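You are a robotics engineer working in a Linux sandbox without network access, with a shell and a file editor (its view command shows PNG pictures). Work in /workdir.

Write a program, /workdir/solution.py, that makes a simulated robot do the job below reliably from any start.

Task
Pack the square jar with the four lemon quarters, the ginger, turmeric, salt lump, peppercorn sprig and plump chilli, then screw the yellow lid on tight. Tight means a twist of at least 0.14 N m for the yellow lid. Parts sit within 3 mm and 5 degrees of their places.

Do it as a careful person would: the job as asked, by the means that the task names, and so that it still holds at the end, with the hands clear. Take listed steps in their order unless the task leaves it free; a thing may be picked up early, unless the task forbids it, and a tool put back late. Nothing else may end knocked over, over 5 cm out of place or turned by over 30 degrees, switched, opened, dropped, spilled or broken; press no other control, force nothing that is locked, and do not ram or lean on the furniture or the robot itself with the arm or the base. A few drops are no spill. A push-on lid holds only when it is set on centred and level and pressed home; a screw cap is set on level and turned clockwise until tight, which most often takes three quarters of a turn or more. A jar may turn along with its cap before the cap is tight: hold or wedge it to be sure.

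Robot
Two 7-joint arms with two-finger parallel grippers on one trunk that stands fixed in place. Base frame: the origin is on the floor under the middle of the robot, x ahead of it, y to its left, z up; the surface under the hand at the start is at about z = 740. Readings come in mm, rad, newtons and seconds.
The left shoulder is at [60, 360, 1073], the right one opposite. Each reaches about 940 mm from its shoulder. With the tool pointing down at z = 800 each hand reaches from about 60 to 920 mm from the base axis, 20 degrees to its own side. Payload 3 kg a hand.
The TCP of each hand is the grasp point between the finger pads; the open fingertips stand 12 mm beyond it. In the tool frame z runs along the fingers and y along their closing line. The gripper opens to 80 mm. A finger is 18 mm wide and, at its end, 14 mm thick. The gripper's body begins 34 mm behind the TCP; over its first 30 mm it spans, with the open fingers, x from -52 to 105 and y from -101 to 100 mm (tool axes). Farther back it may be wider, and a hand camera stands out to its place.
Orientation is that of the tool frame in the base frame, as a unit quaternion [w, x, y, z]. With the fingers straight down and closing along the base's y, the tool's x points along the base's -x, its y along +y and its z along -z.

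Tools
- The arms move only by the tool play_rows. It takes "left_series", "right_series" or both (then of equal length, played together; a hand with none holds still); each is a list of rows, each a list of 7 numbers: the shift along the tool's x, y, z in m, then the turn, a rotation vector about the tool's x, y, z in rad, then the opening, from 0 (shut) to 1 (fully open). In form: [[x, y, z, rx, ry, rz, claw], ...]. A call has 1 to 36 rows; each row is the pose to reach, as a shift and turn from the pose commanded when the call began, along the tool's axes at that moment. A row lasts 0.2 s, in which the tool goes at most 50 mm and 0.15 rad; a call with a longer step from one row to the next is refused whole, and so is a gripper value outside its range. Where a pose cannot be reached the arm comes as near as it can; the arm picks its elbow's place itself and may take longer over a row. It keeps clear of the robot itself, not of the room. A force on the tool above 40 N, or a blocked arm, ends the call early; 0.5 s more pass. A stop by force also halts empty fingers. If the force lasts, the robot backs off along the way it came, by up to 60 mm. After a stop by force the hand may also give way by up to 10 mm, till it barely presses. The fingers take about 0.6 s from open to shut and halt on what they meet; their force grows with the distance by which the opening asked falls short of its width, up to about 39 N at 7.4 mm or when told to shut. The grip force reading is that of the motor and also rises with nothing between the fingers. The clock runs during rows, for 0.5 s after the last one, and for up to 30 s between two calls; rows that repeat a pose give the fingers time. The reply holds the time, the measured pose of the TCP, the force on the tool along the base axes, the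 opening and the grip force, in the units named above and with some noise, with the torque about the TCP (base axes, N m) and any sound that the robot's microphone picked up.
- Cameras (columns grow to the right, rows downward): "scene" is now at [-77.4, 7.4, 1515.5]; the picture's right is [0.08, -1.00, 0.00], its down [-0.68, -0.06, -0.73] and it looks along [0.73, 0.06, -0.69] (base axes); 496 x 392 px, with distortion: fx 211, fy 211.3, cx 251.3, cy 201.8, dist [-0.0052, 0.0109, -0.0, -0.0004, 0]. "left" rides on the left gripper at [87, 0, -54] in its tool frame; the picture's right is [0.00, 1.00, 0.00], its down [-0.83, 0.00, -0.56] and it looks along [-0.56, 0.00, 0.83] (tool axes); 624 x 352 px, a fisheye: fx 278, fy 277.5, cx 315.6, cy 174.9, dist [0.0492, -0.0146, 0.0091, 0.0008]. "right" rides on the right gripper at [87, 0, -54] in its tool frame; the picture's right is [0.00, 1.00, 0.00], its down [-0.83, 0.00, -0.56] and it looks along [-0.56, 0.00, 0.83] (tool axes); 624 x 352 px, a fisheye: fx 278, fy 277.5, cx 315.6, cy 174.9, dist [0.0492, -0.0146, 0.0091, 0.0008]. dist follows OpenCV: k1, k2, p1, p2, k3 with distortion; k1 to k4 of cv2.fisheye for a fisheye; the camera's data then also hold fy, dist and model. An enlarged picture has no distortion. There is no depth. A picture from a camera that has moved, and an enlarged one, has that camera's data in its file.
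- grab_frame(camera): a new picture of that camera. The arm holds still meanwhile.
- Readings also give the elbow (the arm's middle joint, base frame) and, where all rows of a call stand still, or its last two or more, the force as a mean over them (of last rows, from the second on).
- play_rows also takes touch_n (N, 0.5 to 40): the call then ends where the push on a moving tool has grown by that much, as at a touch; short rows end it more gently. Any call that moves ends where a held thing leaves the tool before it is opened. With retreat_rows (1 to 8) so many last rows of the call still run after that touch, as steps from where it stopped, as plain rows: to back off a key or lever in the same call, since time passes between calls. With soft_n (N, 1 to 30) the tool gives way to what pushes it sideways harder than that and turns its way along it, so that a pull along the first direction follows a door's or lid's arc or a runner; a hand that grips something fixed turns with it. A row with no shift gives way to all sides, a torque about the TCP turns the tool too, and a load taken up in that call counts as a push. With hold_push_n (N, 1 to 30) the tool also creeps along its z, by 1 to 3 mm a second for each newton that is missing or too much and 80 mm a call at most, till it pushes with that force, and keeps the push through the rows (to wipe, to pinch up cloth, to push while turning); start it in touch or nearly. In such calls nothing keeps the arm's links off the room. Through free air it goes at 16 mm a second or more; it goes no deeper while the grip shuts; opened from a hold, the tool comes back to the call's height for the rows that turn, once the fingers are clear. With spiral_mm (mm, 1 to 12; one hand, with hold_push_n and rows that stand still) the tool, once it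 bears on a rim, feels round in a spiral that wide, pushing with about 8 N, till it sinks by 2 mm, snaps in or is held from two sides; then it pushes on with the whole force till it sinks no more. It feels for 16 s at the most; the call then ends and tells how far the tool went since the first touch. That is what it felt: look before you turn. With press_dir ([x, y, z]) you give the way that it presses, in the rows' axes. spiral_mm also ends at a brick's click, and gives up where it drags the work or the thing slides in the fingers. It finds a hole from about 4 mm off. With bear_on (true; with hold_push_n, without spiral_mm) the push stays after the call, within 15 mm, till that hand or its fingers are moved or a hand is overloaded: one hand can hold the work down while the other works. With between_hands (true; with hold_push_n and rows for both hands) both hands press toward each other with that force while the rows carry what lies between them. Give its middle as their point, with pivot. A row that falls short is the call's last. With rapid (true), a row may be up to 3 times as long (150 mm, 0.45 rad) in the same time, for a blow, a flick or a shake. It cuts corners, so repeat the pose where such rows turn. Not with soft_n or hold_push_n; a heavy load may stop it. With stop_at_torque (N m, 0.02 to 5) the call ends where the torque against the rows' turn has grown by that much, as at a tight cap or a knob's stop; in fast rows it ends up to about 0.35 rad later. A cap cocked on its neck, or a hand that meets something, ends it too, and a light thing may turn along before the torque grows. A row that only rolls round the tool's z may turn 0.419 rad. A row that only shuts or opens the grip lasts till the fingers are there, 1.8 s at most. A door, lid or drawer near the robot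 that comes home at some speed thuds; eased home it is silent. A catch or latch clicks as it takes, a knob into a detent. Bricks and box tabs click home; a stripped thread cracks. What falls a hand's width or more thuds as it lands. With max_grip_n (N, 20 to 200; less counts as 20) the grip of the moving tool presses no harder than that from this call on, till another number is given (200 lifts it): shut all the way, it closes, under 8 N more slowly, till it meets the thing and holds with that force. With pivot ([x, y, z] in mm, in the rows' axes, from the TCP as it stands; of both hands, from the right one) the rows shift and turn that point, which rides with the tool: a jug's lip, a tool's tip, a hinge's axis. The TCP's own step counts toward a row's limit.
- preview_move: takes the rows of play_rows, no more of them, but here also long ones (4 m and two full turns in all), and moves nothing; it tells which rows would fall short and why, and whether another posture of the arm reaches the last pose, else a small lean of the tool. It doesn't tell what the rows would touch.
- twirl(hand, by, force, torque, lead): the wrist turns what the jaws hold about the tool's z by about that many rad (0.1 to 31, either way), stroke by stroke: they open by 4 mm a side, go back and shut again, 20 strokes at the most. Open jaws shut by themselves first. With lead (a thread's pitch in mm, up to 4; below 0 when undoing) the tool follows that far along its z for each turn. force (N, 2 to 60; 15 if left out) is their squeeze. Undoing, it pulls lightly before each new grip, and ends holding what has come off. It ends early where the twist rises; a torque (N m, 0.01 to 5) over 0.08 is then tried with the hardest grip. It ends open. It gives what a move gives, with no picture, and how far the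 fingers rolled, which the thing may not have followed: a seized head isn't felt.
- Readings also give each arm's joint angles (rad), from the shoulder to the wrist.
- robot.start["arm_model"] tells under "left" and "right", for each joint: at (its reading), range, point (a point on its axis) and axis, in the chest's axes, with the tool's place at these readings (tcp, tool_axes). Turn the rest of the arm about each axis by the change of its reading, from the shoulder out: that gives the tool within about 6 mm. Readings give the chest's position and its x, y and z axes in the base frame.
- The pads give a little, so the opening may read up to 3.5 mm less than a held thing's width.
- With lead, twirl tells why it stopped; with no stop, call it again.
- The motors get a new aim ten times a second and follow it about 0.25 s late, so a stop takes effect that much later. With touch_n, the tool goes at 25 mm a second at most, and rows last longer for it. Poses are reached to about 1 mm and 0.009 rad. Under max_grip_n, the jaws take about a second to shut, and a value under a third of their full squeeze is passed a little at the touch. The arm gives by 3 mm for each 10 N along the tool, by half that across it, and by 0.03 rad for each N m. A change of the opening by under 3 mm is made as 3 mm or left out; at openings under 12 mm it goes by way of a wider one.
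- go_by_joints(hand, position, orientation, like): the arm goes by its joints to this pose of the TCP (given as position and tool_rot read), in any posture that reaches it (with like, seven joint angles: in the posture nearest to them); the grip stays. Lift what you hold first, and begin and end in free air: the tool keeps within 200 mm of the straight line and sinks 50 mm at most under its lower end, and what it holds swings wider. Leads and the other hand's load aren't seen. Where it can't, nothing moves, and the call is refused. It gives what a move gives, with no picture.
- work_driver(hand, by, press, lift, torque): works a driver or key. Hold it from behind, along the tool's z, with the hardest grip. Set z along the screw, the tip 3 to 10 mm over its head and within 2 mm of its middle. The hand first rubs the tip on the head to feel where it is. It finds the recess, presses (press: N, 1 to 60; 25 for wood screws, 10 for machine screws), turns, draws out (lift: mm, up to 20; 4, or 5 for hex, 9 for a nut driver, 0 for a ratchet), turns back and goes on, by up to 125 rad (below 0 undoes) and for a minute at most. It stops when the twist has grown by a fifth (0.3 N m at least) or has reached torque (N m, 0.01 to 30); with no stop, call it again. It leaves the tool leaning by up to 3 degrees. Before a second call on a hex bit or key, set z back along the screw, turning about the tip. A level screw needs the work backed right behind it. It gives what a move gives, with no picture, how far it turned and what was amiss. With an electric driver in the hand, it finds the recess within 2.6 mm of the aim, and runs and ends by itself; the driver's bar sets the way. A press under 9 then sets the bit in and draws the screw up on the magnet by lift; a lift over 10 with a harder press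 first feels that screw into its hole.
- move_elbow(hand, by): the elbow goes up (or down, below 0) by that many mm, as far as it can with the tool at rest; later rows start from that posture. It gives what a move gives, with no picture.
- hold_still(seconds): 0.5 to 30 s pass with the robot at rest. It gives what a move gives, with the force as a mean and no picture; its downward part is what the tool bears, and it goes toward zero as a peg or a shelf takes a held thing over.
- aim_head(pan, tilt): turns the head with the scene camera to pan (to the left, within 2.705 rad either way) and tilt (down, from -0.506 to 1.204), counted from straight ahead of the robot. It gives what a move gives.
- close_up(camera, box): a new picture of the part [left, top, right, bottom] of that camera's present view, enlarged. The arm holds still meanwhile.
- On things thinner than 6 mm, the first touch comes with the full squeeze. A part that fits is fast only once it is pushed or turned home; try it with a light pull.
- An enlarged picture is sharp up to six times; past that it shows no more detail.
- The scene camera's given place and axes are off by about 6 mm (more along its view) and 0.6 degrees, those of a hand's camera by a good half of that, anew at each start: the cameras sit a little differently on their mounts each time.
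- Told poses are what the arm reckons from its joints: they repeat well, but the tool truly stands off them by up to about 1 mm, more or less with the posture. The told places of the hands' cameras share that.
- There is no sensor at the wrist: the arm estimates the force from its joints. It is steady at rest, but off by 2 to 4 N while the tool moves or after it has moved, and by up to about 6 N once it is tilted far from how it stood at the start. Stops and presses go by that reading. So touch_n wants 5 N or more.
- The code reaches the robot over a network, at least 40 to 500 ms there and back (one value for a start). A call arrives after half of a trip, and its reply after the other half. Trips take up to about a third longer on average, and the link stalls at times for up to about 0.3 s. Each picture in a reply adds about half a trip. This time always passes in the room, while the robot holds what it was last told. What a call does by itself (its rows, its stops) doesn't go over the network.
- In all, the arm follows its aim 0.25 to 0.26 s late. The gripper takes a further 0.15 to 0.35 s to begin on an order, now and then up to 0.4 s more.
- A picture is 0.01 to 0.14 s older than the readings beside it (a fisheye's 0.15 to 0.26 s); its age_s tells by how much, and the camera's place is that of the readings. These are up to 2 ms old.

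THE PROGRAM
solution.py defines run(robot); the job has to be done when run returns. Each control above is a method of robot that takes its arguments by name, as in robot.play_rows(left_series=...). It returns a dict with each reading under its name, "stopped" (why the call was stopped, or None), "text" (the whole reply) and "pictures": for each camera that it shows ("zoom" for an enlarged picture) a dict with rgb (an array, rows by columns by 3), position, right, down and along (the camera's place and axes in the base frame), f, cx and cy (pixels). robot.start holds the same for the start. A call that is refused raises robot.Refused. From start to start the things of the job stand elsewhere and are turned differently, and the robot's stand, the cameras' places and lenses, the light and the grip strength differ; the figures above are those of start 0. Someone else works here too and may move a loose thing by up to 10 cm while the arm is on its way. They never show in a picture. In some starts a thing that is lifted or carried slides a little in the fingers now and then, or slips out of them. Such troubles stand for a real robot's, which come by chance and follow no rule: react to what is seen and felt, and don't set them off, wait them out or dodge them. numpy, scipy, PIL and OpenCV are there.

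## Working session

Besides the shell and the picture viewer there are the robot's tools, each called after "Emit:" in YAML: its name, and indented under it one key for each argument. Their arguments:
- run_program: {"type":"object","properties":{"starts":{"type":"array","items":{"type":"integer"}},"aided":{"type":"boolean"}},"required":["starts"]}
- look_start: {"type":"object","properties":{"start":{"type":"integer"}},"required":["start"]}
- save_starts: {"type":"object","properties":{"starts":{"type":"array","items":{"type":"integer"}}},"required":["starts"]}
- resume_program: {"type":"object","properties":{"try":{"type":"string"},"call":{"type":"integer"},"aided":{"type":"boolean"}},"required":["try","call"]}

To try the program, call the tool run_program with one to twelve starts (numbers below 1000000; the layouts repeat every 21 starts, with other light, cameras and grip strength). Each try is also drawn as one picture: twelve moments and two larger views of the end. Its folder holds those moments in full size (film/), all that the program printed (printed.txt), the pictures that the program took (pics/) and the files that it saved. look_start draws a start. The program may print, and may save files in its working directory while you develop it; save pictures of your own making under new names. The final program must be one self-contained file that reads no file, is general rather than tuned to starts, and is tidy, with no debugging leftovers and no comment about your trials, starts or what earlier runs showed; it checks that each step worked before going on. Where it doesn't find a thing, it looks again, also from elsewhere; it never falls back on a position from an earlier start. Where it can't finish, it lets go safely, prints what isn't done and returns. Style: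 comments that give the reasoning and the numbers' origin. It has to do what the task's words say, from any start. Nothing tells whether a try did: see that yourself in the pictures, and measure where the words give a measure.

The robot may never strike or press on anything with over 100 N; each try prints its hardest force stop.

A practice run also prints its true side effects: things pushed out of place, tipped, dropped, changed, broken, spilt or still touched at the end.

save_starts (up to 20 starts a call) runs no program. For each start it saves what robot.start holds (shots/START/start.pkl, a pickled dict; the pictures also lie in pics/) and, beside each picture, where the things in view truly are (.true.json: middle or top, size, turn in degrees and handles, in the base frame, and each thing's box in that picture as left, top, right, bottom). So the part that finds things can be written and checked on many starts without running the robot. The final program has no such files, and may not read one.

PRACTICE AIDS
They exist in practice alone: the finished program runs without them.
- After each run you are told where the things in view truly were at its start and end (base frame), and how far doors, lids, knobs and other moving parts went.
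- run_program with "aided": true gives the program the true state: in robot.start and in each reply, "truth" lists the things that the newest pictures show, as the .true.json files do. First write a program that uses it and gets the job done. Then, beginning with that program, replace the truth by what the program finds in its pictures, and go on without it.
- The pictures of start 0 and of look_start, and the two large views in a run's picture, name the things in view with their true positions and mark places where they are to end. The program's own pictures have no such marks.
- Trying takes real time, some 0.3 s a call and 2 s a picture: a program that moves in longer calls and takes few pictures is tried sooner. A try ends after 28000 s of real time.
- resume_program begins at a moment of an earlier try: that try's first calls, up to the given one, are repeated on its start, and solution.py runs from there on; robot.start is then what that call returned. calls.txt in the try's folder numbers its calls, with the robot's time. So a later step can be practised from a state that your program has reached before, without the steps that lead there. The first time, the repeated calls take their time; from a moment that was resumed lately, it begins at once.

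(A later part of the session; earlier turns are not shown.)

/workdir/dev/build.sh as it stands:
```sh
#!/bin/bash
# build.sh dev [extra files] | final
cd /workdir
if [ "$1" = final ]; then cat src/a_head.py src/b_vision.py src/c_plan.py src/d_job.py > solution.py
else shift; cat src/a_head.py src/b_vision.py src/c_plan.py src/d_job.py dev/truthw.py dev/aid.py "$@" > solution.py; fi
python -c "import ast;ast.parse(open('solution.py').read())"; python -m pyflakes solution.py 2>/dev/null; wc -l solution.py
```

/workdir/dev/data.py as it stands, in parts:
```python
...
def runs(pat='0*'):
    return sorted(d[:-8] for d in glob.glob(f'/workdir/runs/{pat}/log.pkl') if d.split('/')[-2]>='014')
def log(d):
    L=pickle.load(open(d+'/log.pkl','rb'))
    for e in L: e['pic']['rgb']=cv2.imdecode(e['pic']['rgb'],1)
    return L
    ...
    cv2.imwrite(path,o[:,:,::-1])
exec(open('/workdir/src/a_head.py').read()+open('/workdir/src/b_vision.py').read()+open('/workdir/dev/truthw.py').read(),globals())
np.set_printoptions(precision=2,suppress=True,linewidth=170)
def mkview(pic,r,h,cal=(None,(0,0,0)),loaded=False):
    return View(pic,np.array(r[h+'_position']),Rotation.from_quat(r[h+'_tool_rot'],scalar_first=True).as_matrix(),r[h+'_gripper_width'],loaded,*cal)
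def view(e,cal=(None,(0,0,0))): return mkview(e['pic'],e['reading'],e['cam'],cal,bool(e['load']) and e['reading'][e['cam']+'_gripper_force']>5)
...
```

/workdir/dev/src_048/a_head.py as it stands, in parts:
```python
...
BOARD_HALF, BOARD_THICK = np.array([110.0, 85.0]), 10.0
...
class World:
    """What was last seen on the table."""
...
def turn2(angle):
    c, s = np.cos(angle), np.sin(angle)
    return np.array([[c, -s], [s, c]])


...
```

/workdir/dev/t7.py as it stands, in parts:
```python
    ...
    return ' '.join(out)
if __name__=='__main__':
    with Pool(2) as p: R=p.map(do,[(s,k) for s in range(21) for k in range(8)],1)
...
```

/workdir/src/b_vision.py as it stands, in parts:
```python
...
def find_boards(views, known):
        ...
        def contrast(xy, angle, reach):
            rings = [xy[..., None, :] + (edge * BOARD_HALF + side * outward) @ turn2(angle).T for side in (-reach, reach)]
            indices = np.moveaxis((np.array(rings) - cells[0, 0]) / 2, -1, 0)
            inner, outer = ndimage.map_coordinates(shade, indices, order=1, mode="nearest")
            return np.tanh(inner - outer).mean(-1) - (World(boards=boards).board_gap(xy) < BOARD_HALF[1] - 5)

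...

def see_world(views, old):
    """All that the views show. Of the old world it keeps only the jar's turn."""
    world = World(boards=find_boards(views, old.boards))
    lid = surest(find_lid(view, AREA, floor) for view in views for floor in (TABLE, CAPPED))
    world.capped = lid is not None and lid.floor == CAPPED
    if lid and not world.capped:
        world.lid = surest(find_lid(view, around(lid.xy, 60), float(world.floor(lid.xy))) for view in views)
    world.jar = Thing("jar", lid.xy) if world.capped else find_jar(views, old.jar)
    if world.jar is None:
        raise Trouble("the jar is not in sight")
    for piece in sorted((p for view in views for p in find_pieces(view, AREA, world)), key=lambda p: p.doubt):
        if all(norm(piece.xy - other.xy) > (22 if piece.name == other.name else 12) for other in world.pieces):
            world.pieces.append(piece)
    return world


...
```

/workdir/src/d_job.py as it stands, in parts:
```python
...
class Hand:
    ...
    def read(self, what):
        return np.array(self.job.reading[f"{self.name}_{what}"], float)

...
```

```bash
cd /workdir; python - <<'E'
def sub(path,a,b):
    s=open(path).read(); assert s.count(a)==1,(a,s.count(a)); open(path,'w').write(s.replace(a,b))
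v='src/b_vision.py'
sub(v,'''            rings = [xy[..., None, :] + (edge * BOARD_HALF + side * outward) @ turn2(angle).T for side in (-reach, reach)]
            indices = np.moveaxis((np.array(rings) - cells[0, 0]) / 2, -1, 0)
''','''            rings = np.array([xy[..., None, :] + (edge * BOARD_HALF + side * outward) @ turn2(angle).T
                              for side in (-reach, reach)])
            indices = np.moveaxis((rings - cells[0, 0]) / 2, -1, 0)
''')
E
export OMP_NUM_THREADS=1 OPENBLAS_NUM_THREADS=1
cat > dev/t8.py <<'E'
# same results from the old and the new vision code
import sys; sys.path.insert(0,'/workdir/dev')
import data
from data import *
old={'__name__':'data'}; exec(open('/workdir/dev/src_048/a_head.py').read()+open('/workdir/dev/src_048/b_vision.py').read(),old)
for d in runs('048*')[:3]:
    L=log(d); es=[e for e in L if e['kind']!='zoom'][:4]
    a=see_world([view(e) for e in es],World())
    def ov(e):
        r,h=e['reading'],e['cam']
        return old['View'](e['pic'],np.array(r[h+'_position']),Rotation.from_quat(r[h+'_tool_rot'],scalar_first=True).as_matrix(),r[h+'_gripper_width'])
    b=old['see_world']([ov(e) for e in es],old['World']())
    print(d,str(a)==str(b).replace('data.',''),len(a.pieces),len(a.boards))
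E
python dev/t8.py; dev/build.sh final
```

```text
/workdir/runs/048_start107 True 9 2
/workdir/runs/048_start113 True 9 2
/workdir/runs/048_start115 True 9 2
1268 solution.py
```

Emit:
run_program:
  starts: [210,211,212,213,214,215,216,217,218,219,220,221]

```text
start 210: the program ran to its end; ended at 675 s after 325 calls; force stops 0; side effects: none; picture: runs/049_start210/film.png
truly, at the start (base frame, mm): square jar middle [752.0, 125.0, 804.0], turned -89.0 degrees; lemon quarter middle [719.0, 389.0, 759.0], turned -87.0 degrees; lemon quarter middle [670.0, 325.0, 759.0], turned -62.0 degrees; lemon quarter middle [798.0, 333.0, 759.0], turned -70.0 degrees; lemon quarter middle [752.0, 274.0, 759.0], turned -95.0 degrees; ginger knob middle [745.0, -6.0, 759.0], turned -57.0 degrees; turmeric finger middle [740.0, -90.0, 758.0], turned -42.0 degrees; rock salt lump middle [804.0, -56.0, 759.0], turned -132.0 degrees; peppercorn sprig middle [868.0, -17.0, 757.0], turned -47.0 degrees; plump chilli middle [858.0, -113.0, 757.0], turned -49.0 degrees; yellow lid middle [637.0, 147.0, 748.0], turned -103.0 degrees; spice board middle [805.0, -55.0, 745.0], turned -97.0 degrees; lemon board middle [739.0, 335.0, 745.0], turned -122.0 degrees
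truly, at the end (base frame, mm): square jar middle [754.0, 126.0, 804.0], turned -92.0 degrees; yellow lid middle [754.0, 126.0, 863.0], turned -105.0 degrees
The jar is packed and its lid is tight.

start 211: the program ran to its end; ended at 778 s after 367 calls; force stops 0; side effects: none; picture: runs/049_start211/film.png
truly, at the start (base frame, mm): square jar middle [808.0, 74.0, 804.0], turned -70.0 degrees; lemon quarter middle [720.0, 378.0, 759.0], turned -73.0 degrees; lemon quarter middle [688.0, 304.0, 759.0], turned -48.0 degrees; lemon quarter middle [810.0, 344.0, 759.0], turned -56.0 degrees; lemon quarter middle [781.0, 275.0, 759.0], turned -81.0 degrees; ginger knob middle [752.0, -40.0, 759.0], turned -50.0 degrees; turmeric finger middle [757.0, -124.0, 758.0], turned -35.0 degrees; rock salt lump middle [817.0, -82.0, 759.0], turned -125.0 degrees; peppercorn sprig middle [876.0, -36.0, 757.0], turned -40.0 degrees; plump chilli middle [877.0, -133.0, 757.0], turned -43.0 degrees; yellow lid middle [647.0, 57.0, 748.0], turned -63.0 degrees; spice board middle [817.0, -81.0, 745.0], turned -90.0 degrees
truly, at the end (base frame, mm): square jar middle [808.0, 107.0, 804.0], turned -74.0 degrees; yellow lid middle [808.0, 107.0, 863.0], turned -82.0 degrees
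The jar is packed and its lid is tight.

start 212: the program ran to its end; ended at 720 s after 339 calls; force stops 0; side effects: none; picture: runs/049_start212/film.png
truly, at the start (base frame, mm): square jar middle [825.0, 120.0, 804.0], turned -107.0 degrees; lemon quarter middle [823.0, 316.0, 759.0], turned -35.0 degrees; lemon quarter middle [843.0, 239.0, 759.0], turned -10.0 degrees; lemon quarter middle [915.0, 345.0, 759.0], turned -18.0 degrees; lemon quarter middle [934.0, 273.0, 759.0], turned -43.0 degrees; ginger knob middle [624.0, -34.0, 759.0], turned -40.0 degrees; turmeric finger middle [644.0, -115.0, 758.0], turned -25.0 degrees; rock salt lump middle [695.0, -63.0, 759.0], turned -115.0 degrees; peppercorn sprig middle [745.0, -7.0, 757.0], turned -30.0 degrees; plump chilli middle [764.0, -102.0, 757.0], turned -32.0 degrees; yellow lid middle [682.0, 97.0, 748.0], turned -125.0 degrees; spice board middle [696.0, -62.0, 745.0], turned -80.0 degrees
truly, at the end (base frame, mm): square jar middle [810.0, 116.0, 804.0], turned -110.0 degrees; yellow lid middle [810.0, 116.0, 863.0], turned -128.0 degrees
The jar is packed and its lid is tight.

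start 213: the program ran to its end; ended at 797 s after 311 calls; force stops 0; side effects: none; picture: runs/049_start213/film.png
truly, at the start (base frame, mm): square jar middle [763.0, 105.0, 804.0], turned -70.0 degrees; lemon quarter middle [728.0, 329.0, 759.0], turned -50.0 degrees; lemon quarter middle [727.0, 249.0, 759.0], turned -25.0 degrees; lemon quarter middle [825.0, 332.0, 759.0], turned -33.0 degrees; lemon quarter middle [824.0, 257.0, 759.0], turned -58.0 degrees; ginger knob middle [684.0, -49.0, 759.0], turned -48.0 degrees; turmeric finger middle [692.0, -132.0, 758.0], turned -33.0 degrees; rock salt lump middle [750.0, -89.0, 759.0], turned -123.0 degrees; peppercorn sprig middle [807.0, -41.0, 757.0], turned -38.0 degrees; plump chilli middle [812.0, -138.0, 757.0], turned -41.0 degrees; yellow lid middle [627.0, 135.0, 748.0], turned -81.0 degrees; spice board middle [751.0, -88.0, 745.0], turned -88.0 degrees; lemon board middle [777.0, 298.0, 745.0], turned -85.0 degrees
truly, at the end (base frame, mm): square jar middle [764.0, 103.0, 804.0], turned -73.0 degrees; yellow lid middle [764.0, 103.0, 863.0], turned -100.0 degrees
The jar is packed and its lid is tight.

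start 214: the program ran to its end; ended at 733 s after 322 calls; force stops 0; side effects: none; picture: runs/049_start214/film.png
truly, at the start (base frame, mm): square jar middle [750.0, 123.0, 804.0], turned -96.0 degrees; lemon quarter middle [678.0, 329.0, 759.0], turned -49.0 degrees; lemon quarter middle [679.0, 249.0, 759.0], turned -24.0 degrees; lemon quarter middle [774.0, 335.0, 759.0], turned -32.0 degrees; lemon quarter middle [776.0, 260.0, 759.0], turned -57.0 degrees; ginger knob middle [728.0, -22.0, 759.0], turned -40.0 degrees; turmeric finger middle [748.0, -104.0, 758.0], turned -25.0 degrees; rock salt lump middle [799.0, -52.0, 759.0], turned -115.0 degrees; peppercorn sprig middle [849.0, 4.0, 757.0], turned -30.0 degrees; plump chilli middle [867.0, -91.0, 757.0], turned -32.0 degrees; yellow lid middle [660.0, 147.0, 748.0], turned -86.0 degrees; lemon board middle [727.0, 299.0, 745.0], turned -84.0 degrees; spice board middle [799.0, -51.0, 745.0], turned -80.0 degrees
truly, at the end (base frame, mm): square jar middle [753.0, 122.0, 804.0], turned -99.0 degrees; yellow lid middle [753.0, 122.0, 863.0], turned -105.0 degrees
The jar is packed and its lid is tight.

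start 215: the program ran to its end; ended at 675 s after 311 calls; force stops 0; side effects: none; picture: runs/049_start215/film.png
truly, at the start (base frame, mm): square jar middle [774.0, 110.0, 804.0], turned -91.0 degrees; lemon quarter middle [711.0, 296.0, 759.0], turned -48.0 degrees; lemon quarter middle [713.0, 216.0, 759.0], turned -23.0 degrees; lemon quarter middle [808.0, 302.0, 759.0], turned -31.0 degrees; lemon quarter middle [809.0, 227.0, 759.0], turned -56.0 degrees; ginger knob middle [629.0, -21.0, 759.0], turned -44.0 degrees; turmeric finger middle [642.0, -104.0, 758.0], turned -29.0 degrees; rock salt lump middle [698.0, -57.0, 759.0], turned -119.0 degrees; peppercorn sprig middle [751.0, -5.0, 757.0], turned -34.0 degrees; plump chilli middle [762.0, -101.0, 757.0], turned -37.0 degrees; yellow lid middle [640.0, 120.0, 748.0], turned -95.0 degrees; spice board middle [698.0, -56.0, 745.0], turned -84.0 degrees; lemon board middle [761.0, 267.0, 745.0], turned -83.0 degrees
truly, at the end (base frame, mm): square jar middle [775.0, 113.0, 804.0], turned -98.0 degrees; yellow lid middle [775.0, 113.0, 863.0], turned -86.0 degrees
The jar is packed and its lid is tight.

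start 216: the program ran to its end; ended at 665 s after 316 calls; force stops 0; side effects: none; picture: runs/049_start216/film.png
truly, at the start (base frame, mm): square jar middle [795.0, 125.0, 804.0], turned -102.0 degrees; lemon quarter middle [679.0, 351.0, 759.0], turned -42.0 degrees; lemon quarter middle [689.0, 272.0, 759.0], turned -17.0 degrees; lemon quarter middle [774.0, 368.0, 759.0], turned -25.0 degrees; lemon quarter middle [784.0, 293.0, 759.0], turned -50.0 degrees; ginger knob middle [688.0, -28.0, 759.0], turned -55.0 degrees; turmeric finger middle [686.0, -112.0, 758.0], turned -40.0 degrees; rock salt lump middle [749.0, -75.0, 759.0], turned -130.0 degrees; peppercorn sprig middle [811.0, -34.0, 757.0], turned -45.0 degrees; plump chilli middle [805.0, -130.0, 757.0], turned -47.0 degrees; yellow lid middle [663.0, 93.0, 748.0], turned -96.0 degrees; spice board middle [750.0, -74.0, 745.0], turned -95.0 degrees; lemon board middle [731.0, 327.0, 745.0], turned -77.0 degrees
truly, at the end (base frame, mm): square jar middle [796.0, 124.0, 804.0], turned -111.0 degrees; yellow lid middle [796.0, 124.0, 863.0], turned -88.0 degrees
The jar is packed and its lid is tight.

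start 217: the program ran to its end; ended at 729 s after 311 calls; force stops 0; side effects: none; picture: runs/049_start217/film.png
truly, at the start (base frame, mm): square jar middle [776.0, 138.0, 804.0], turned -83.0 degrees; lemon quarter middle [710.0, 333.0, 759.0], turned -28.0 degrees; lemon quarter middle [739.0, 258.0, 759.0], turned -3.0 degrees; lemon quarter middle [799.0, 372.0, 759.0], turned -11.0 degrees; lemon quarter middle [826.0, 302.0, 759.0], turned -36.0 degrees; ginger knob middle [624.0, 12.0, 759.0], turned -51.0 degrees; turmeric finger middle [628.0, -72.0, 758.0], turned -36.0 degrees; rock salt lump middle [688.0, -31.0, 759.0], turned -126.0 degrees; peppercorn sprig middle [747.0, 15.0, 757.0], turned -41.0 degrees; plump chilli middle [748.0, -82.0, 757.0], turned -43.0 degrees; yellow lid middle [660.0, 120.0, 748.0], turned -89.0 degrees; spice board middle [689.0, -30.0, 745.0], turned -91.0 degrees
truly, at the end (base frame, mm): square jar middle [774.0, 139.0, 804.0], turned -86.0 degrees; yellow lid middle [774.0, 139.0, 863.0], turned -92.0 degrees
The jar is packed and its lid is tight.

start 218: the program ran to its end; ended at 852 s after 360 calls; force stops 0; side effects: none; picture: runs/049_start218/film.png
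truly, at the start (base frame, mm): square jar middle [797.0, 115.0, 804.0], turned -68.0 degrees; lemon quarter middle [710.0, 353.0, 759.0], turned -85.0 degrees; lemon quarter middle [663.0, 288.0, 759.0], turned -60.0 degrees; lemon quarter middle [791.0, 300.0, 759.0], turned -68.0 degrees; lemon quarter middle [747.0, 239.0, 759.0], turned -93.0 degrees; ginger knob middle [691.0, 2.0, 759.0], turned -65.0 degrees; turmeric finger middle [675.0, -81.0, 758.0], turned -50.0 degrees; rock salt lump middle [743.0, -56.0, 759.0], turned -140.0 degrees; peppercorn sprig middle [812.0, -26.0, 757.0], turned -55.0 degrees; plump chilli middle [788.0, -120.0, 757.0], turned -58.0 degrees; yellow lid middle [707.0, 123.0, 748.0], turned -87.0 degrees; spice board middle [744.0, -55.0, 745.0], turned -105.0 degrees; lemon board middle [732.0, 300.0, 745.0], turned -120.0 degrees
truly, at the end (base frame, mm): square jar middle [793.0, 110.0, 804.0], turned -71.0 degrees; yellow lid middle [793.0, 110.0, 863.0], turned -105.0 degrees
The jar is packed and its lid is tight.

start 219: the program ran to its end; ended at 674 s after 321 calls; force stops 0; side effects: none; picture: runs/049_start219/film.png
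truly, at the start (base frame, mm): square jar middle [776.0, 99.0, 804.0], turned -121.0 degrees; lemon quarter middle [678.0, 374.0, 759.0], turned -66.0 degrees; lemon quarter middle [655.0, 297.0, 759.0], turned -41.0 degrees; lemon quarter middle [772.0, 351.0, 759.0], turned -49.0 degrees; lemon quarter middle [751.0, 279.0, 759.0], turned -74.0 degrees; ginger knob middle [739.0, -36.0, 759.0], turned -50.0 degrees; turmeric finger middle [744.0, -119.0, 758.0], turned -35.0 degrees; rock salt lump middle [804.0, -77.0, 759.0], turned -125.0 degrees; peppercorn sprig middle [862.0, -31.0, 757.0], turned -40.0 degrees; plump chilli middle [864.0, -127.0, 757.0], turned -42.0 degrees; yellow lid middle [652.0, 173.0, 748.0], turned -93.0 degrees; lemon board middle [716.0, 331.0, 745.0], turned -101.0 degrees; spice board middle [804.0, -76.0, 745.0], turned -90.0 degrees
truly, at the end (base frame, mm): square jar middle [777.0, 99.0, 804.0], turned -123.0 degrees; yellow lid middle [777.0, 99.0, 863.0], turned -110.0 degrees
The jar is packed and its lid is tight.

start 220: the program ran to its end; ended at 728 s after 311 calls; force stops 0; side effects: none; picture: runs/049_start220/film.png
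truly, at the start (base frame, mm): square jar middle [769.0, 114.0, 804.0], turned -79.0 degrees; lemon quarter middle [768.0, 328.0, 759.0], turned -62.0 degrees; lemon quarter middle [750.0, 249.0, 759.0], turned -37.0 degrees; lemon quarter middle [863.0, 311.0, 759.0], turned -45.0 degrees; lemon quarter middle [847.0, 238.0, 759.0], turned -70.0 degrees; ginger knob middle [654.0, 0.0, 759.0], turned -47.0 degrees; turmeric finger middle [664.0, -83.0, 758.0], turned -32.0 degrees; rock salt lump middle [721.0, -39.0, 759.0], turned -122.0 degrees; peppercorn sprig middle [778.0, 10.0, 757.0], turned -37.0 degrees; plump chilli middle [784.0, -86.0, 757.0], turned -40.0 degrees; yellow lid middle [646.0, 114.0, 748.0], turned -84.0 degrees; spice board middle [722.0, -38.0, 745.0], turned -87.0 degrees; lemon board middle [809.0, 287.0, 745.0], turned -97.0 degrees
truly, at the end (base frame, mm): square jar middle [769.0, 111.0, 804.0], turned -82.0 degrees; yellow lid middle [769.0, 111.0, 863.0], turned -87.0 degrees
The jar is packed and its lid is tight.

start 221: the program ran to its end; ended at 818 s after 345 calls; force stops 0; side effects: none; picture: runs/049_start221/film.png
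truly, at the start (base frame, mm): square jar middle [830.0, 100.0, 804.0], turned -112.0 degrees; lemon quarter middle [756.0, 360.0, 759.0], turned -69.0 degrees; lemon quarter middle [729.0, 285.0, 759.0], turned -44.0 degrees; lemon quarter middle [848.0, 332.0, 759.0], turned -52.0 degrees; lemon quarter middle [823.0, 261.0, 759.0], turned -77.0 degrees; ginger knob middle [673.0, -53.0, 759.0], turned -50.0 degrees; turmeric finger middle [678.0, -136.0, 758.0], turned -35.0 degrees; rock salt lump middle [738.0, -95.0, 759.0], turned -125.0 degrees; peppercorn sprig middle [796.0, -48.0, 757.0], turned -40.0 degrees; plump chilli middle [798.0, -145.0, 757.0], turned -42.0 degrees; yellow lid middle [719.0, 47.0, 748.0], turned -95.0 degrees; spice board middle [738.0, -94.0, 745.0], turned -90.0 degrees
truly, at the end (base frame, mm): square jar middle [810.0, 106.0, 804.0], turned -115.0 degrees; yellow lid middle [810.0, 106.0, 863.0], turned -83.0 degrees
The jar is packed and its lid is tight.
```

View /workdir/runs/049_start218/film.png

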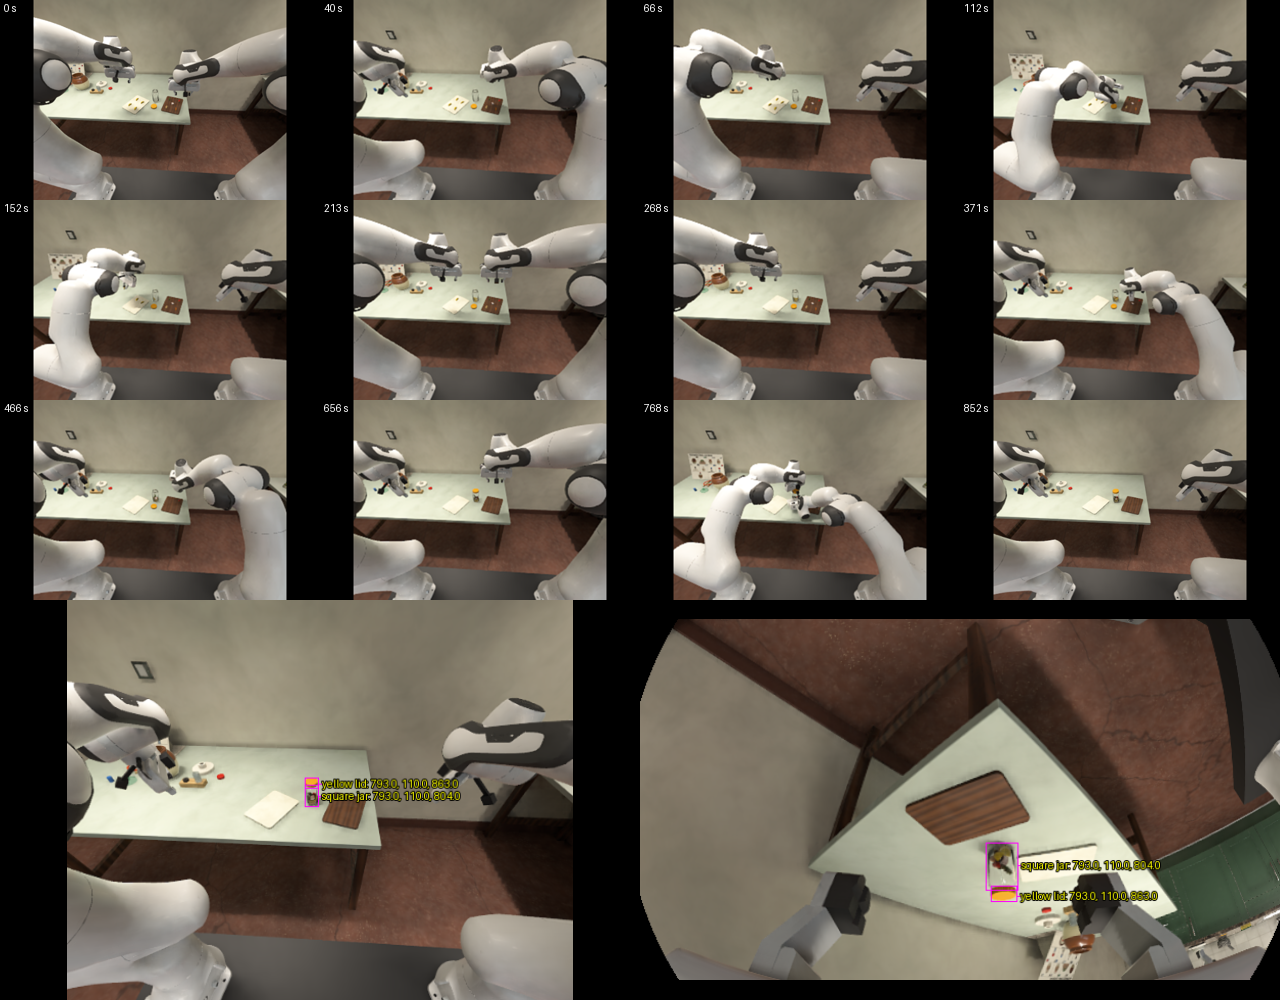

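```bash
cd /workdir; ls runs/049_start218 runs/049_start218/film; ls runs/049_start218/pics | tail -8; for d in runs/049_*; do echo $d $(cat $d/printed.txt | tr '\n' '|'); done; tail -30 runs/049_start218/calls.txt | cut -c1-200
```

```text
runs/049_start218:
calls.txt
film
film.png
pics
printed.txt
solution.py

runs/049_start218/film:
00_0s.png
01_40s.png
02_66s.png
03_112s.png
04_152s.png
05_213s.png
06_268s.png
07_371s.png
08_466s.png
09_656s.png
10_768s.png
11_852s.png
322_right.json
322_right.png
328_left.json
328_left.png
406_right.json
406_right.png
408_left.json
408_left.png
runs/049_start210 The jar is packed and its lid is tight.|
runs/049_start211 The jar is packed and its lid is tight.|
runs/049_start212 The jar is packed and its lid is tight.|
runs/049_start213 The jar is packed and its lid is tight.|
runs/049_start214 The jar is packed and its lid is tight.|
runs/049_start215 The jar is packed and its lid is tight.|
runs/049_start216 The jar is packed and its lid is tight.|
runs/049_start217 The jar is packed and its lid is tight.|
runs/049_start218 The jar is packed and its lid is tight.|
runs/049_start219 The jar is packed and its lid is tight.|
runs/049_start220 The jar is packed and its lid is tight.|
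runs/049_start221 The jar is packed and its lid is tight.|
330 794.3 s play_rows
331 796.5 s play_rows
332 799.0 s play_rows
333 800.2 s play_rows
334 802.6 s play_rows
335 804.5 s play_rows
336 806.0 s play_rows
337 807.4 s play_rows
338 808.3 s play_rows
339 810.3 s play_rows
340 811.5 s play_rows
341 812.8 s play_rows
342 813.8 s play_rows
343 815.7 s play_rows
344 818.8 s play_rows
345 821.0 s play_rows
346 822.3 s play_rows
347 823.7 s play_rows
348 824.8 s play_rows
349 826.4 s play_rows
350 829.8 s go_by_joints
351 831.2 s play_rows
352 832.9 s play_rows
353 834.9 s play_rows
354 839.5 s go_by_joints
355 839.8 s grab_frame
356 843.3 s go_by_joints
357 843.5 s grab_frame
358 849.3 s go_by_joints
359 852.3 s go_by_joints
```

```bash
cd /workdir; cat > dev/ends.py <<'E'
import sys,glob,cv2,numpy as np
ims=[]
for d in sorted(glob.glob(f'/workdir/runs/{sys.argv[1]}_*')):
    f=sorted(glob.glob(d+'/pics/*_left.png'))[-1]
    im=cv2.imread(f)[30:300,130:560]
    im=im.copy(); cv2.putText(im,d.split('_')[-1],(4,16),0,.55,(255,255,255),2); ims.append(im)
while len(ims)%3: ims.append(ims[0]*0)
cv2.imwrite(f'/workdir/pics/ends_{sys.argv[1]}.png',np.vstack([np.hstack(ims[i:i+3]) for i in range(0,len(ims),3)]))
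E
python dev/ends.py 049
```

```text
(no output)
```

View /workdir/pics/ends_049.png

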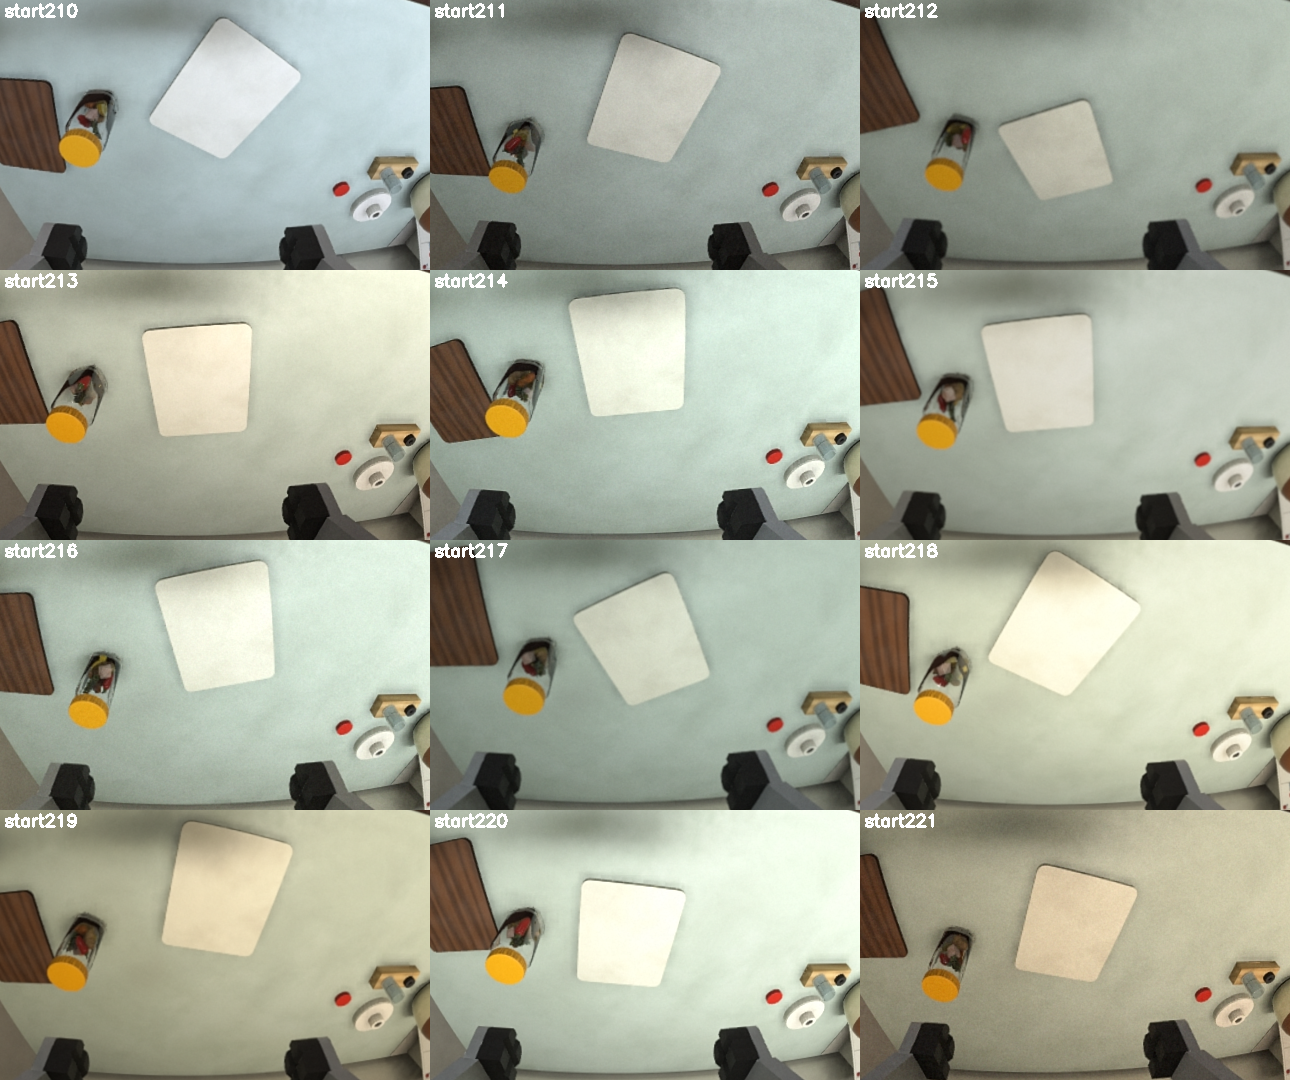

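Emit:
run_program:
  starts: [222,223,224,225,226,227,228,229,230,3001,3002,3003]

```text
start 222: the program ran to its end; ended at 658 s after 311 calls; force stops 0; side effects: none; picture: runs/050_start222/film.png
truly, at the start (base frame, mm): square jar middle [804.0, 135.0, 804.0], turned -115.0 degrees; lemon quarter middle [696.0, 382.0, 759.0], turned -77.0 degrees; lemon quarter middle [659.0, 311.0, 759.0], turned -52.0 degrees; lemon quarter middle [784.0, 340.0, 759.0], turned -60.0 degrees; lemon quarter middle [749.0, 274.0, 759.0], turned -85.0 degrees; ginger knob middle [634.0, -8.0, 759.0], turned -63.0 degrees; turmeric finger middle [620.0, -91.0, 758.0], turned -48.0 degrees; rock salt lump middle [687.0, -64.0, 759.0], turned -138.0 degrees; peppercorn sprig middle [755.0, -32.0, 757.0], turned -53.0 degrees; plump chilli middle [734.0, -127.0, 757.0], turned -56.0 degrees; yellow lid middle [699.0, 154.0, 748.0], turned -84.0 degrees; spice board middle [688.0, -63.0, 745.0], turned -103.0 degrees; lemon board middle [725.0, 332.0, 745.0], turned -112.0 degrees
truly, at the end (base frame, mm): square jar middle [806.0, 134.0, 804.0], turned -117.0 degrees; yellow lid middle [806.0, 134.0, 863.0], turned -102.0 degrees
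The jar is packed and its lid is tight.

start 223: the program ran to its end; ended at 732 s after 328 calls; force stops 0; side effects: none; picture: runs/050_start223/film.png
truly, at the start (base frame, mm): square jar middle [742.0, 93.0, 804.0], turned -86.0 degrees; lemon quarter middle [755.0, 367.0, 759.0], turned -93.0 degrees; lemon quarter middle [700.0, 309.0, 759.0], turned -68.0 degrees; lemon quarter middle [828.0, 304.0, 759.0], turned -76.0 degrees; lemon quarter middle [777.0, 249.0, 759.0], turned -101.0 degrees; ginger knob middle [655.0, -19.0, 759.0], turned -58.0 degrees; turmeric finger middle [649.0, -103.0, 758.0], turned -43.0 degrees; rock salt lump middle [714.0, -70.0, 759.0], turned -133.0 degrees; peppercorn sprig middle [778.0, -32.0, 757.0], turned -48.0 degrees; plump chilli middle [767.0, -128.0, 757.0], turned -50.0 degrees; yellow lid middle [618.0, 95.0, 748.0], turned -67.0 degrees; spice board middle [715.0, -69.0, 745.0], turned -98.0 degrees; lemon board middle [770.0, 311.0, 745.0], turned -128.0 degrees
truly, at the end (base frame, mm): square jar middle [748.0, 109.0, 804.0], turned -88.0 degrees; yellow lid middle [748.0, 109.0, 863.0], turned -70.0 degrees
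The jar is packed and its lid is tight.

start 224: the program ran to its end; ended at 699 s after 313 calls; force stops 0; side effects: none; picture: runs/050_start224/film.png
truly, at the start (base frame, mm): square jar middle [798.0, 123.0, 804.0], turned -94.0 degrees; lemon quarter middle [653.0, 343.0, 759.0], turned -32.0 degrees; lemon quarter middle [677.0, 266.0, 759.0], turned -7.0 degrees; lemon quarter middle [744.0, 376.0, 759.0], turned -15.0 degrees; lemon quarter middle [767.0, 304.0, 759.0], turned -40.0 degrees; ginger knob middle [637.0, -19.0, 759.0], turned -38.0 degrees; turmeric finger middle [659.0, -100.0, 758.0], turned -23.0 degrees; rock salt lump middle [709.0, -47.0, 759.0], turned -113.0 degrees; peppercorn sprig middle [757.0, 11.0, 757.0], turned -28.0 degrees; plump chilli middle [778.0, -84.0, 757.0], turned -31.0 degrees; yellow lid middle [636.0, 155.0, 748.0], turned -93.0 degrees; spice board middle [709.0, -46.0, 745.0], turned -78.0 degrees; lemon board middle [709.0, 328.0, 745.0], turned -67.0 degrees
truly, at the end (base frame, mm): square jar middle [798.0, 121.0, 804.0], turned -96.0 degrees; yellow lid middle [798.0, 121.0, 863.0], turned -80.0 degrees; lemon board middle [709.0, 328.0, 745.0], turned -67.0 degrees
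The jar is packed and its lid is tight.

start 225: the program ran to its end; ended at 724 s after 337 calls; force stops 0; side effects: none; picture: runs/050_start225/film.png
truly, at the start (base frame, mm): square jar middle [807.0, 104.0, 804.0], turned -102.0 degrees; lemon quarter middle [739.0, 351.0, 759.0], turned -42.0 degrees; lemon quarter middle [749.0, 271.0, 759.0], turned -17.0 degrees; lemon quarter middle [834.0, 367.0, 759.0], turned -25.0 degrees; lemon quarter middle [844.0, 292.0, 759.0], turned -50.0 degrees; ginger knob middle [719.0, 0.0, 759.0], turned -63.0 degrees; turmeric finger middle [706.0, -82.0, 758.0], turned -48.0 degrees; rock salt lump middle [773.0, -55.0, 759.0], turned -138.0 degrees; peppercorn sprig middle [840.0, -22.0, 757.0], turned -53.0 degrees; plump chilli middle [821.0, -117.0, 757.0], turned -55.0 degrees; yellow lid middle [705.0, 124.0, 748.0], turned -129.0 degrees; spice board middle [774.0, -54.0, 745.0], turned -103.0 degrees
truly, at the end (base frame, mm): square jar middle [808.0, 123.0, 804.0], turned -106.0 degrees; yellow lid middle [808.0, 123.0, 863.0], turned -131.0 degrees
The jar is packed and its lid is tight.

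start 226: the program ran to its end; ended at 717 s after 331 calls; force stops 0; side effects: none; picture: runs/050_start226/film.png
truly, at the start (base frame, mm): square jar middle [773.0, 101.0, 804.0], turned -100.0 degrees; lemon quarter middle [715.0, 288.0, 759.0], turned -47.0 degrees; lemon quarter middle [719.0, 208.0, 759.0], turned -22.0 degrees; lemon quarter middle [811.0, 298.0, 759.0], turned -30.0 degrees; lemon quarter middle [815.0, 223.0, 759.0], turned -55.0 degrees; ginger knob middle [740.0, -5.0, 759.0], turned -62.0 degrees; turmeric finger middle [728.0, -88.0, 758.0], turned -47.0 degrees; rock salt lump middle [795.0, -59.0, 759.0], turned -137.0 degrees; peppercorn sprig middle [862.0, -26.0, 757.0], turned -52.0 degrees; plump chilli middle [844.0, -121.0, 757.0], turned -54.0 degrees; yellow lid middle [693.0, 108.0, 748.0], turned -86.0 degrees; lemon board middle [765.0, 260.0, 745.0], turned -82.0 degrees; spice board middle [796.0, -58.0, 745.0], turned -102.0 degrees
truly, at the end (base frame, mm): square jar middle [773.0, 101.0, 804.0], turned -103.0 degrees; yellow lid middle [773.0, 101.0, 863.0], turned -104.0 degrees
The jar is packed and its lid is tight.

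start 227: the program ran to its end; ended at 714 s after 339 calls; force stops 0; side effects: none; picture: runs/050_start227/film.png
truly, at the start (base frame, mm): square jar middle [777.0, 89.0, 804.0], turned -80.0 degrees; lemon quarter middle [734.0, 295.0, 759.0], turned -18.0 degrees; lemon quarter middle [776.0, 227.0, 759.0], turned 7.0 degrees; lemon quarter middle [814.0, 349.0, 759.0], turned -1.0 degrees; lemon quarter middle [854.0, 285.0, 759.0], turned -26.0 degrees; ginger knob middle [731.0, -25.0, 759.0], turned -48.0 degrees; turmeric finger middle [740.0, -108.0, 758.0], turned -33.0 degrees; rock salt lump middle [798.0, -64.0, 759.0], turned -123.0 degrees; peppercorn sprig middle [855.0, -16.0, 757.0], turned -38.0 degrees; plump chilli middle [860.0, -112.0, 757.0], turned -40.0 degrees; yellow lid middle [644.0, 94.0, 748.0], turned -78.0 degrees; lemon board middle [792.0, 295.0, 745.0], turned -53.0 degrees
truly, at the end (base frame, mm): square jar middle [759.0, 99.0, 804.0], turned -82.0 degrees; yellow lid middle [759.0, 99.0, 863.0], turned -80.0 degrees
The jar is packed and its lid is tight.

start 228: the program ran to its end; ended at 724 s after 347 calls; force stops 0; side effects: none; picture: runs/050_start228/film.png
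truly, at the start (base frame, mm): square jar middle [794.0, 132.0, 804.0], turned -79.0 degrees; lemon quarter middle [649.0, 337.0, 759.0], turned -26.0 degrees; lemon quarter middle [681.0, 263.0, 759.0], turned -1.0 degrees; lemon quarter middle [735.0, 379.0, 759.0], turned -9.0 degrees; lemon quarter middle [766.0, 311.0, 759.0], turned -34.0 degrees; ginger knob middle [726.0, 0.0, 759.0], turned -68.0 degrees; turmeric finger middle [706.0, -82.0, 758.0], turned -53.0 degrees; rock salt lump middle [775.0, -60.0, 759.0], turned -143.0 degrees; peppercorn sprig middle [845.0, -33.0, 757.0], turned -58.0 degrees; plump chilli middle [818.0, -126.0, 757.0], turned -60.0 degrees; yellow lid middle [679.0, 146.0, 748.0], turned -82.0 degrees; spice board middle [776.0, -59.0, 745.0], turned -108.0 degrees; lemon board middle [706.0, 328.0, 745.0], turned -61.0 degrees
truly, at the end (base frame, mm): square jar middle [790.0, 115.0, 804.0], turned -83.0 degrees; yellow lid middle [790.0, 115.0, 863.0], turned -100.0 degrees; lemon board middle [706.0, 328.0, 745.0], turned -61.0 degrees
The jar is packed and its lid is tight.

start 229: the program ran to its end; ended at 739 s after 339 calls; force stops 0; side effects: none; picture: runs/050_start229/film.png
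truly, at the start (base frame, mm): square jar middle [801.0, 111.0, 804.0], turned -90.0 degrees; lemon quarter middle [717.0, 290.0, 759.0], turned -55.0 degrees; lemon quarter middle [709.0, 210.0, 759.0], turned -30.0 degrees; lemon quarter middle [813.0, 286.0, 759.0], turned -38.0 degrees; lemon quarter middle [806.0, 211.0, 759.0], turned -63.0 degrees; ginger knob middle [715.0, 1.0, 759.0], turned -56.0 degrees; turmeric finger middle [712.0, -83.0, 758.0], turned -41.0 degrees; rock salt lump middle [775.0, -47.0, 759.0], turned -131.0 degrees; peppercorn sprig middle [838.0, -7.0, 757.0], turned -46.0 degrees; plump chilli middle [830.0, -103.0, 757.0], turned -48.0 degrees; yellow lid middle [696.0, 117.0, 748.0], turned -82.0 degrees; lemon board middle [763.0, 255.0, 745.0], turned -90.0 degrees; spice board middle [776.0, -46.0, 745.0], turned -96.0 degrees
truly, at the end (base frame, mm): square jar middle [806.0, 121.0, 804.0], turned -93.0 degrees; yellow lid middle [806.0, 121.0, 863.0], turned -85.0 degrees
The jar is packed and its lid is tight.

start 230: the program ran to its end; ended at 667 s after 312 calls; force stops 0; side effects: none; picture: runs/050_start230/film.png
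truly, at the start (base frame, mm): square jar middle [745.0, 89.0, 804.0], turned -86.0 degrees; lemon quarter middle [746.0, 382.0, 759.0], turned -80.0 degrees; lemon quarter middle [705.0, 313.0, 759.0], turned -55.0 degrees; lemon quarter middle [831.0, 337.0, 759.0], turned -63.0 degrees; lemon quarter middle [793.0, 272.0, 759.0], turned -88.0 degrees; ginger knob middle [639.0, -48.0, 759.0], turned -45.0 degrees; turmeric finger middle [652.0, -131.0, 758.0], turned -30.0 degrees; rock salt lump middle [707.0, -84.0, 759.0], turned -120.0 degrees; peppercorn sprig middle [761.0, -32.0, 757.0], turned -35.0 degrees; plump chilli middle [772.0, -128.0, 757.0], turned -37.0 degrees; yellow lid middle [632.0, 129.0, 748.0], turned -110.0 degrees; spice board middle [708.0, -83.0, 745.0], turned -85.0 degrees
truly, at the end (base frame, mm): square jar middle [747.0, 89.0, 804.0], turned -87.0 degrees; yellow lid middle [747.0, 89.0, 863.0], turned -125.0 degrees
The jar is packed and its lid is tight.

start 3001: the program ran to its end; ended at 757 s after 362 calls; force stops 0; side effects: none; picture: runs/050_start3001/film.png
truly, at the start (base frame, mm): square jar middle [801.0, 111.0, 804.0], turned -90.0 degrees; lemon quarter middle [717.0, 290.0, 759.0], turned -55.0 degrees; lemon quarter middle [709.0, 210.0, 759.0], turned -30.0 degrees; lemon quarter middle [813.0, 286.0, 759.0], turned -38.0 degrees; lemon quarter middle [806.0, 211.0, 759.0], turned -63.0 degrees; ginger knob middle [715.0, 1.0, 759.0], turned -56.0 degrees; turmeric finger middle [712.0, -83.0, 758.0], turned -41.0 degrees; rock salt lump middle [775.0, -47.0, 759.0], turned -131.0 degrees; peppercorn sprig middle [838.0, -7.0, 757.0], turned -46.0 degrees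; plump chilli middle [830.0, -103.0, 757.0], turned -48.0 degrees; yellow lid middle [696.0, 117.0, 748.0], turned -82.0 degrees; spice board middle [776.0, -46.0, 745.0], turned -96.0 degrees; lemon board middle [763.0, 255.0, 745.0], turned -90.0 degrees
truly, at the end (base frame, mm): square jar middle [807.0, 114.0, 804.0], turned -93.0 degrees; yellow lid middle [807.0, 114.0, 863.0], turned -85.0 degrees
The jar is packed and its lid is tight.

start 3002: the program ran to its end; ended at 738 s after 311 calls; force stops 0; side effects: none; picture: runs/050_start3002/film.png
truly, at the start (base frame, mm): square jar middle [745.0, 89.0, 804.0], turned -86.0 degrees; lemon quarter middle [746.0, 382.0, 759.0], turned -80.0 degrees; lemon quarter middle [705.0, 313.0, 759.0], turned -55.0 degrees; lemon quarter middle [831.0, 337.0, 759.0], turned -63.0 degrees; lemon quarter middle [793.0, 272.0, 759.0], turned -88.0 degrees; ginger knob middle [639.0, -48.0, 759.0], turned -45.0 degrees; turmeric finger middle [652.0, -131.0, 758.0], turned -30.0 degrees; rock salt lump middle [707.0, -84.0, 759.0], turned -120.0 degrees; peppercorn sprig middle [761.0, -32.0, 757.0], turned -35.0 degrees; plump chilli middle [772.0, -128.0, 757.0], turned -37.0 degrees; yellow lid middle [632.0, 129.0, 748.0], turned -110.0 degrees; spice board middle [708.0, -83.0, 745.0], turned -85.0 degrees
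truly, at the end (base frame, mm): square jar middle [748.0, 89.0, 804.0], turned -89.0 degrees; yellow lid middle [748.0, 89.0, 863.0], turned -97.0 degrees
The jar is packed and its lid is tight.

start 3003: the program ran to its end; ended at 713 s after 321 calls; force stops 0; side effects: none; picture: runs/050_start3003/film.png
truly, at the start (base frame, mm): square jar middle [752.0, 125.0, 804.0], turned -89.0 degrees; lemon quarter middle [719.0, 388.0, 759.0], turned -87.0 degrees; lemon quarter middle [670.0, 325.0, 759.0], turned -62.0 degrees; lemon quarter middle [798.0, 333.0, 759.0], turned -70.0 degrees; lemon quarter middle [752.0, 273.0, 759.0], turned -95.0 degrees; ginger knob middle [745.0, -6.0, 759.0], turned -57.0 degrees; turmeric finger middle [740.0, -90.0, 758.0], turned -42.0 degrees; rock salt lump middle [804.0, -56.0, 759.0], turned -132.0 degrees; peppercorn sprig middle [868.0, -17.0, 757.0], turned -47.0 degrees; plump chilli middle [858.0, -113.0, 757.0], turned -50.0 degrees; yellow lid middle [637.0, 146.0, 748.0], turned -103.0 degrees; spice board middle [805.0, -55.0, 745.0], turned -97.0 degrees; lemon board middle [739.0, 334.0, 745.0], turned -122.0 degrees
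truly, at the end (base frame, mm): square jar middle [754.0, 124.0, 804.0], turned -92.0 degrees; yellow lid middle [754.0, 124.0, 863.0], turned -106.0 degrees
The jar is packed and its lid is tight.
```

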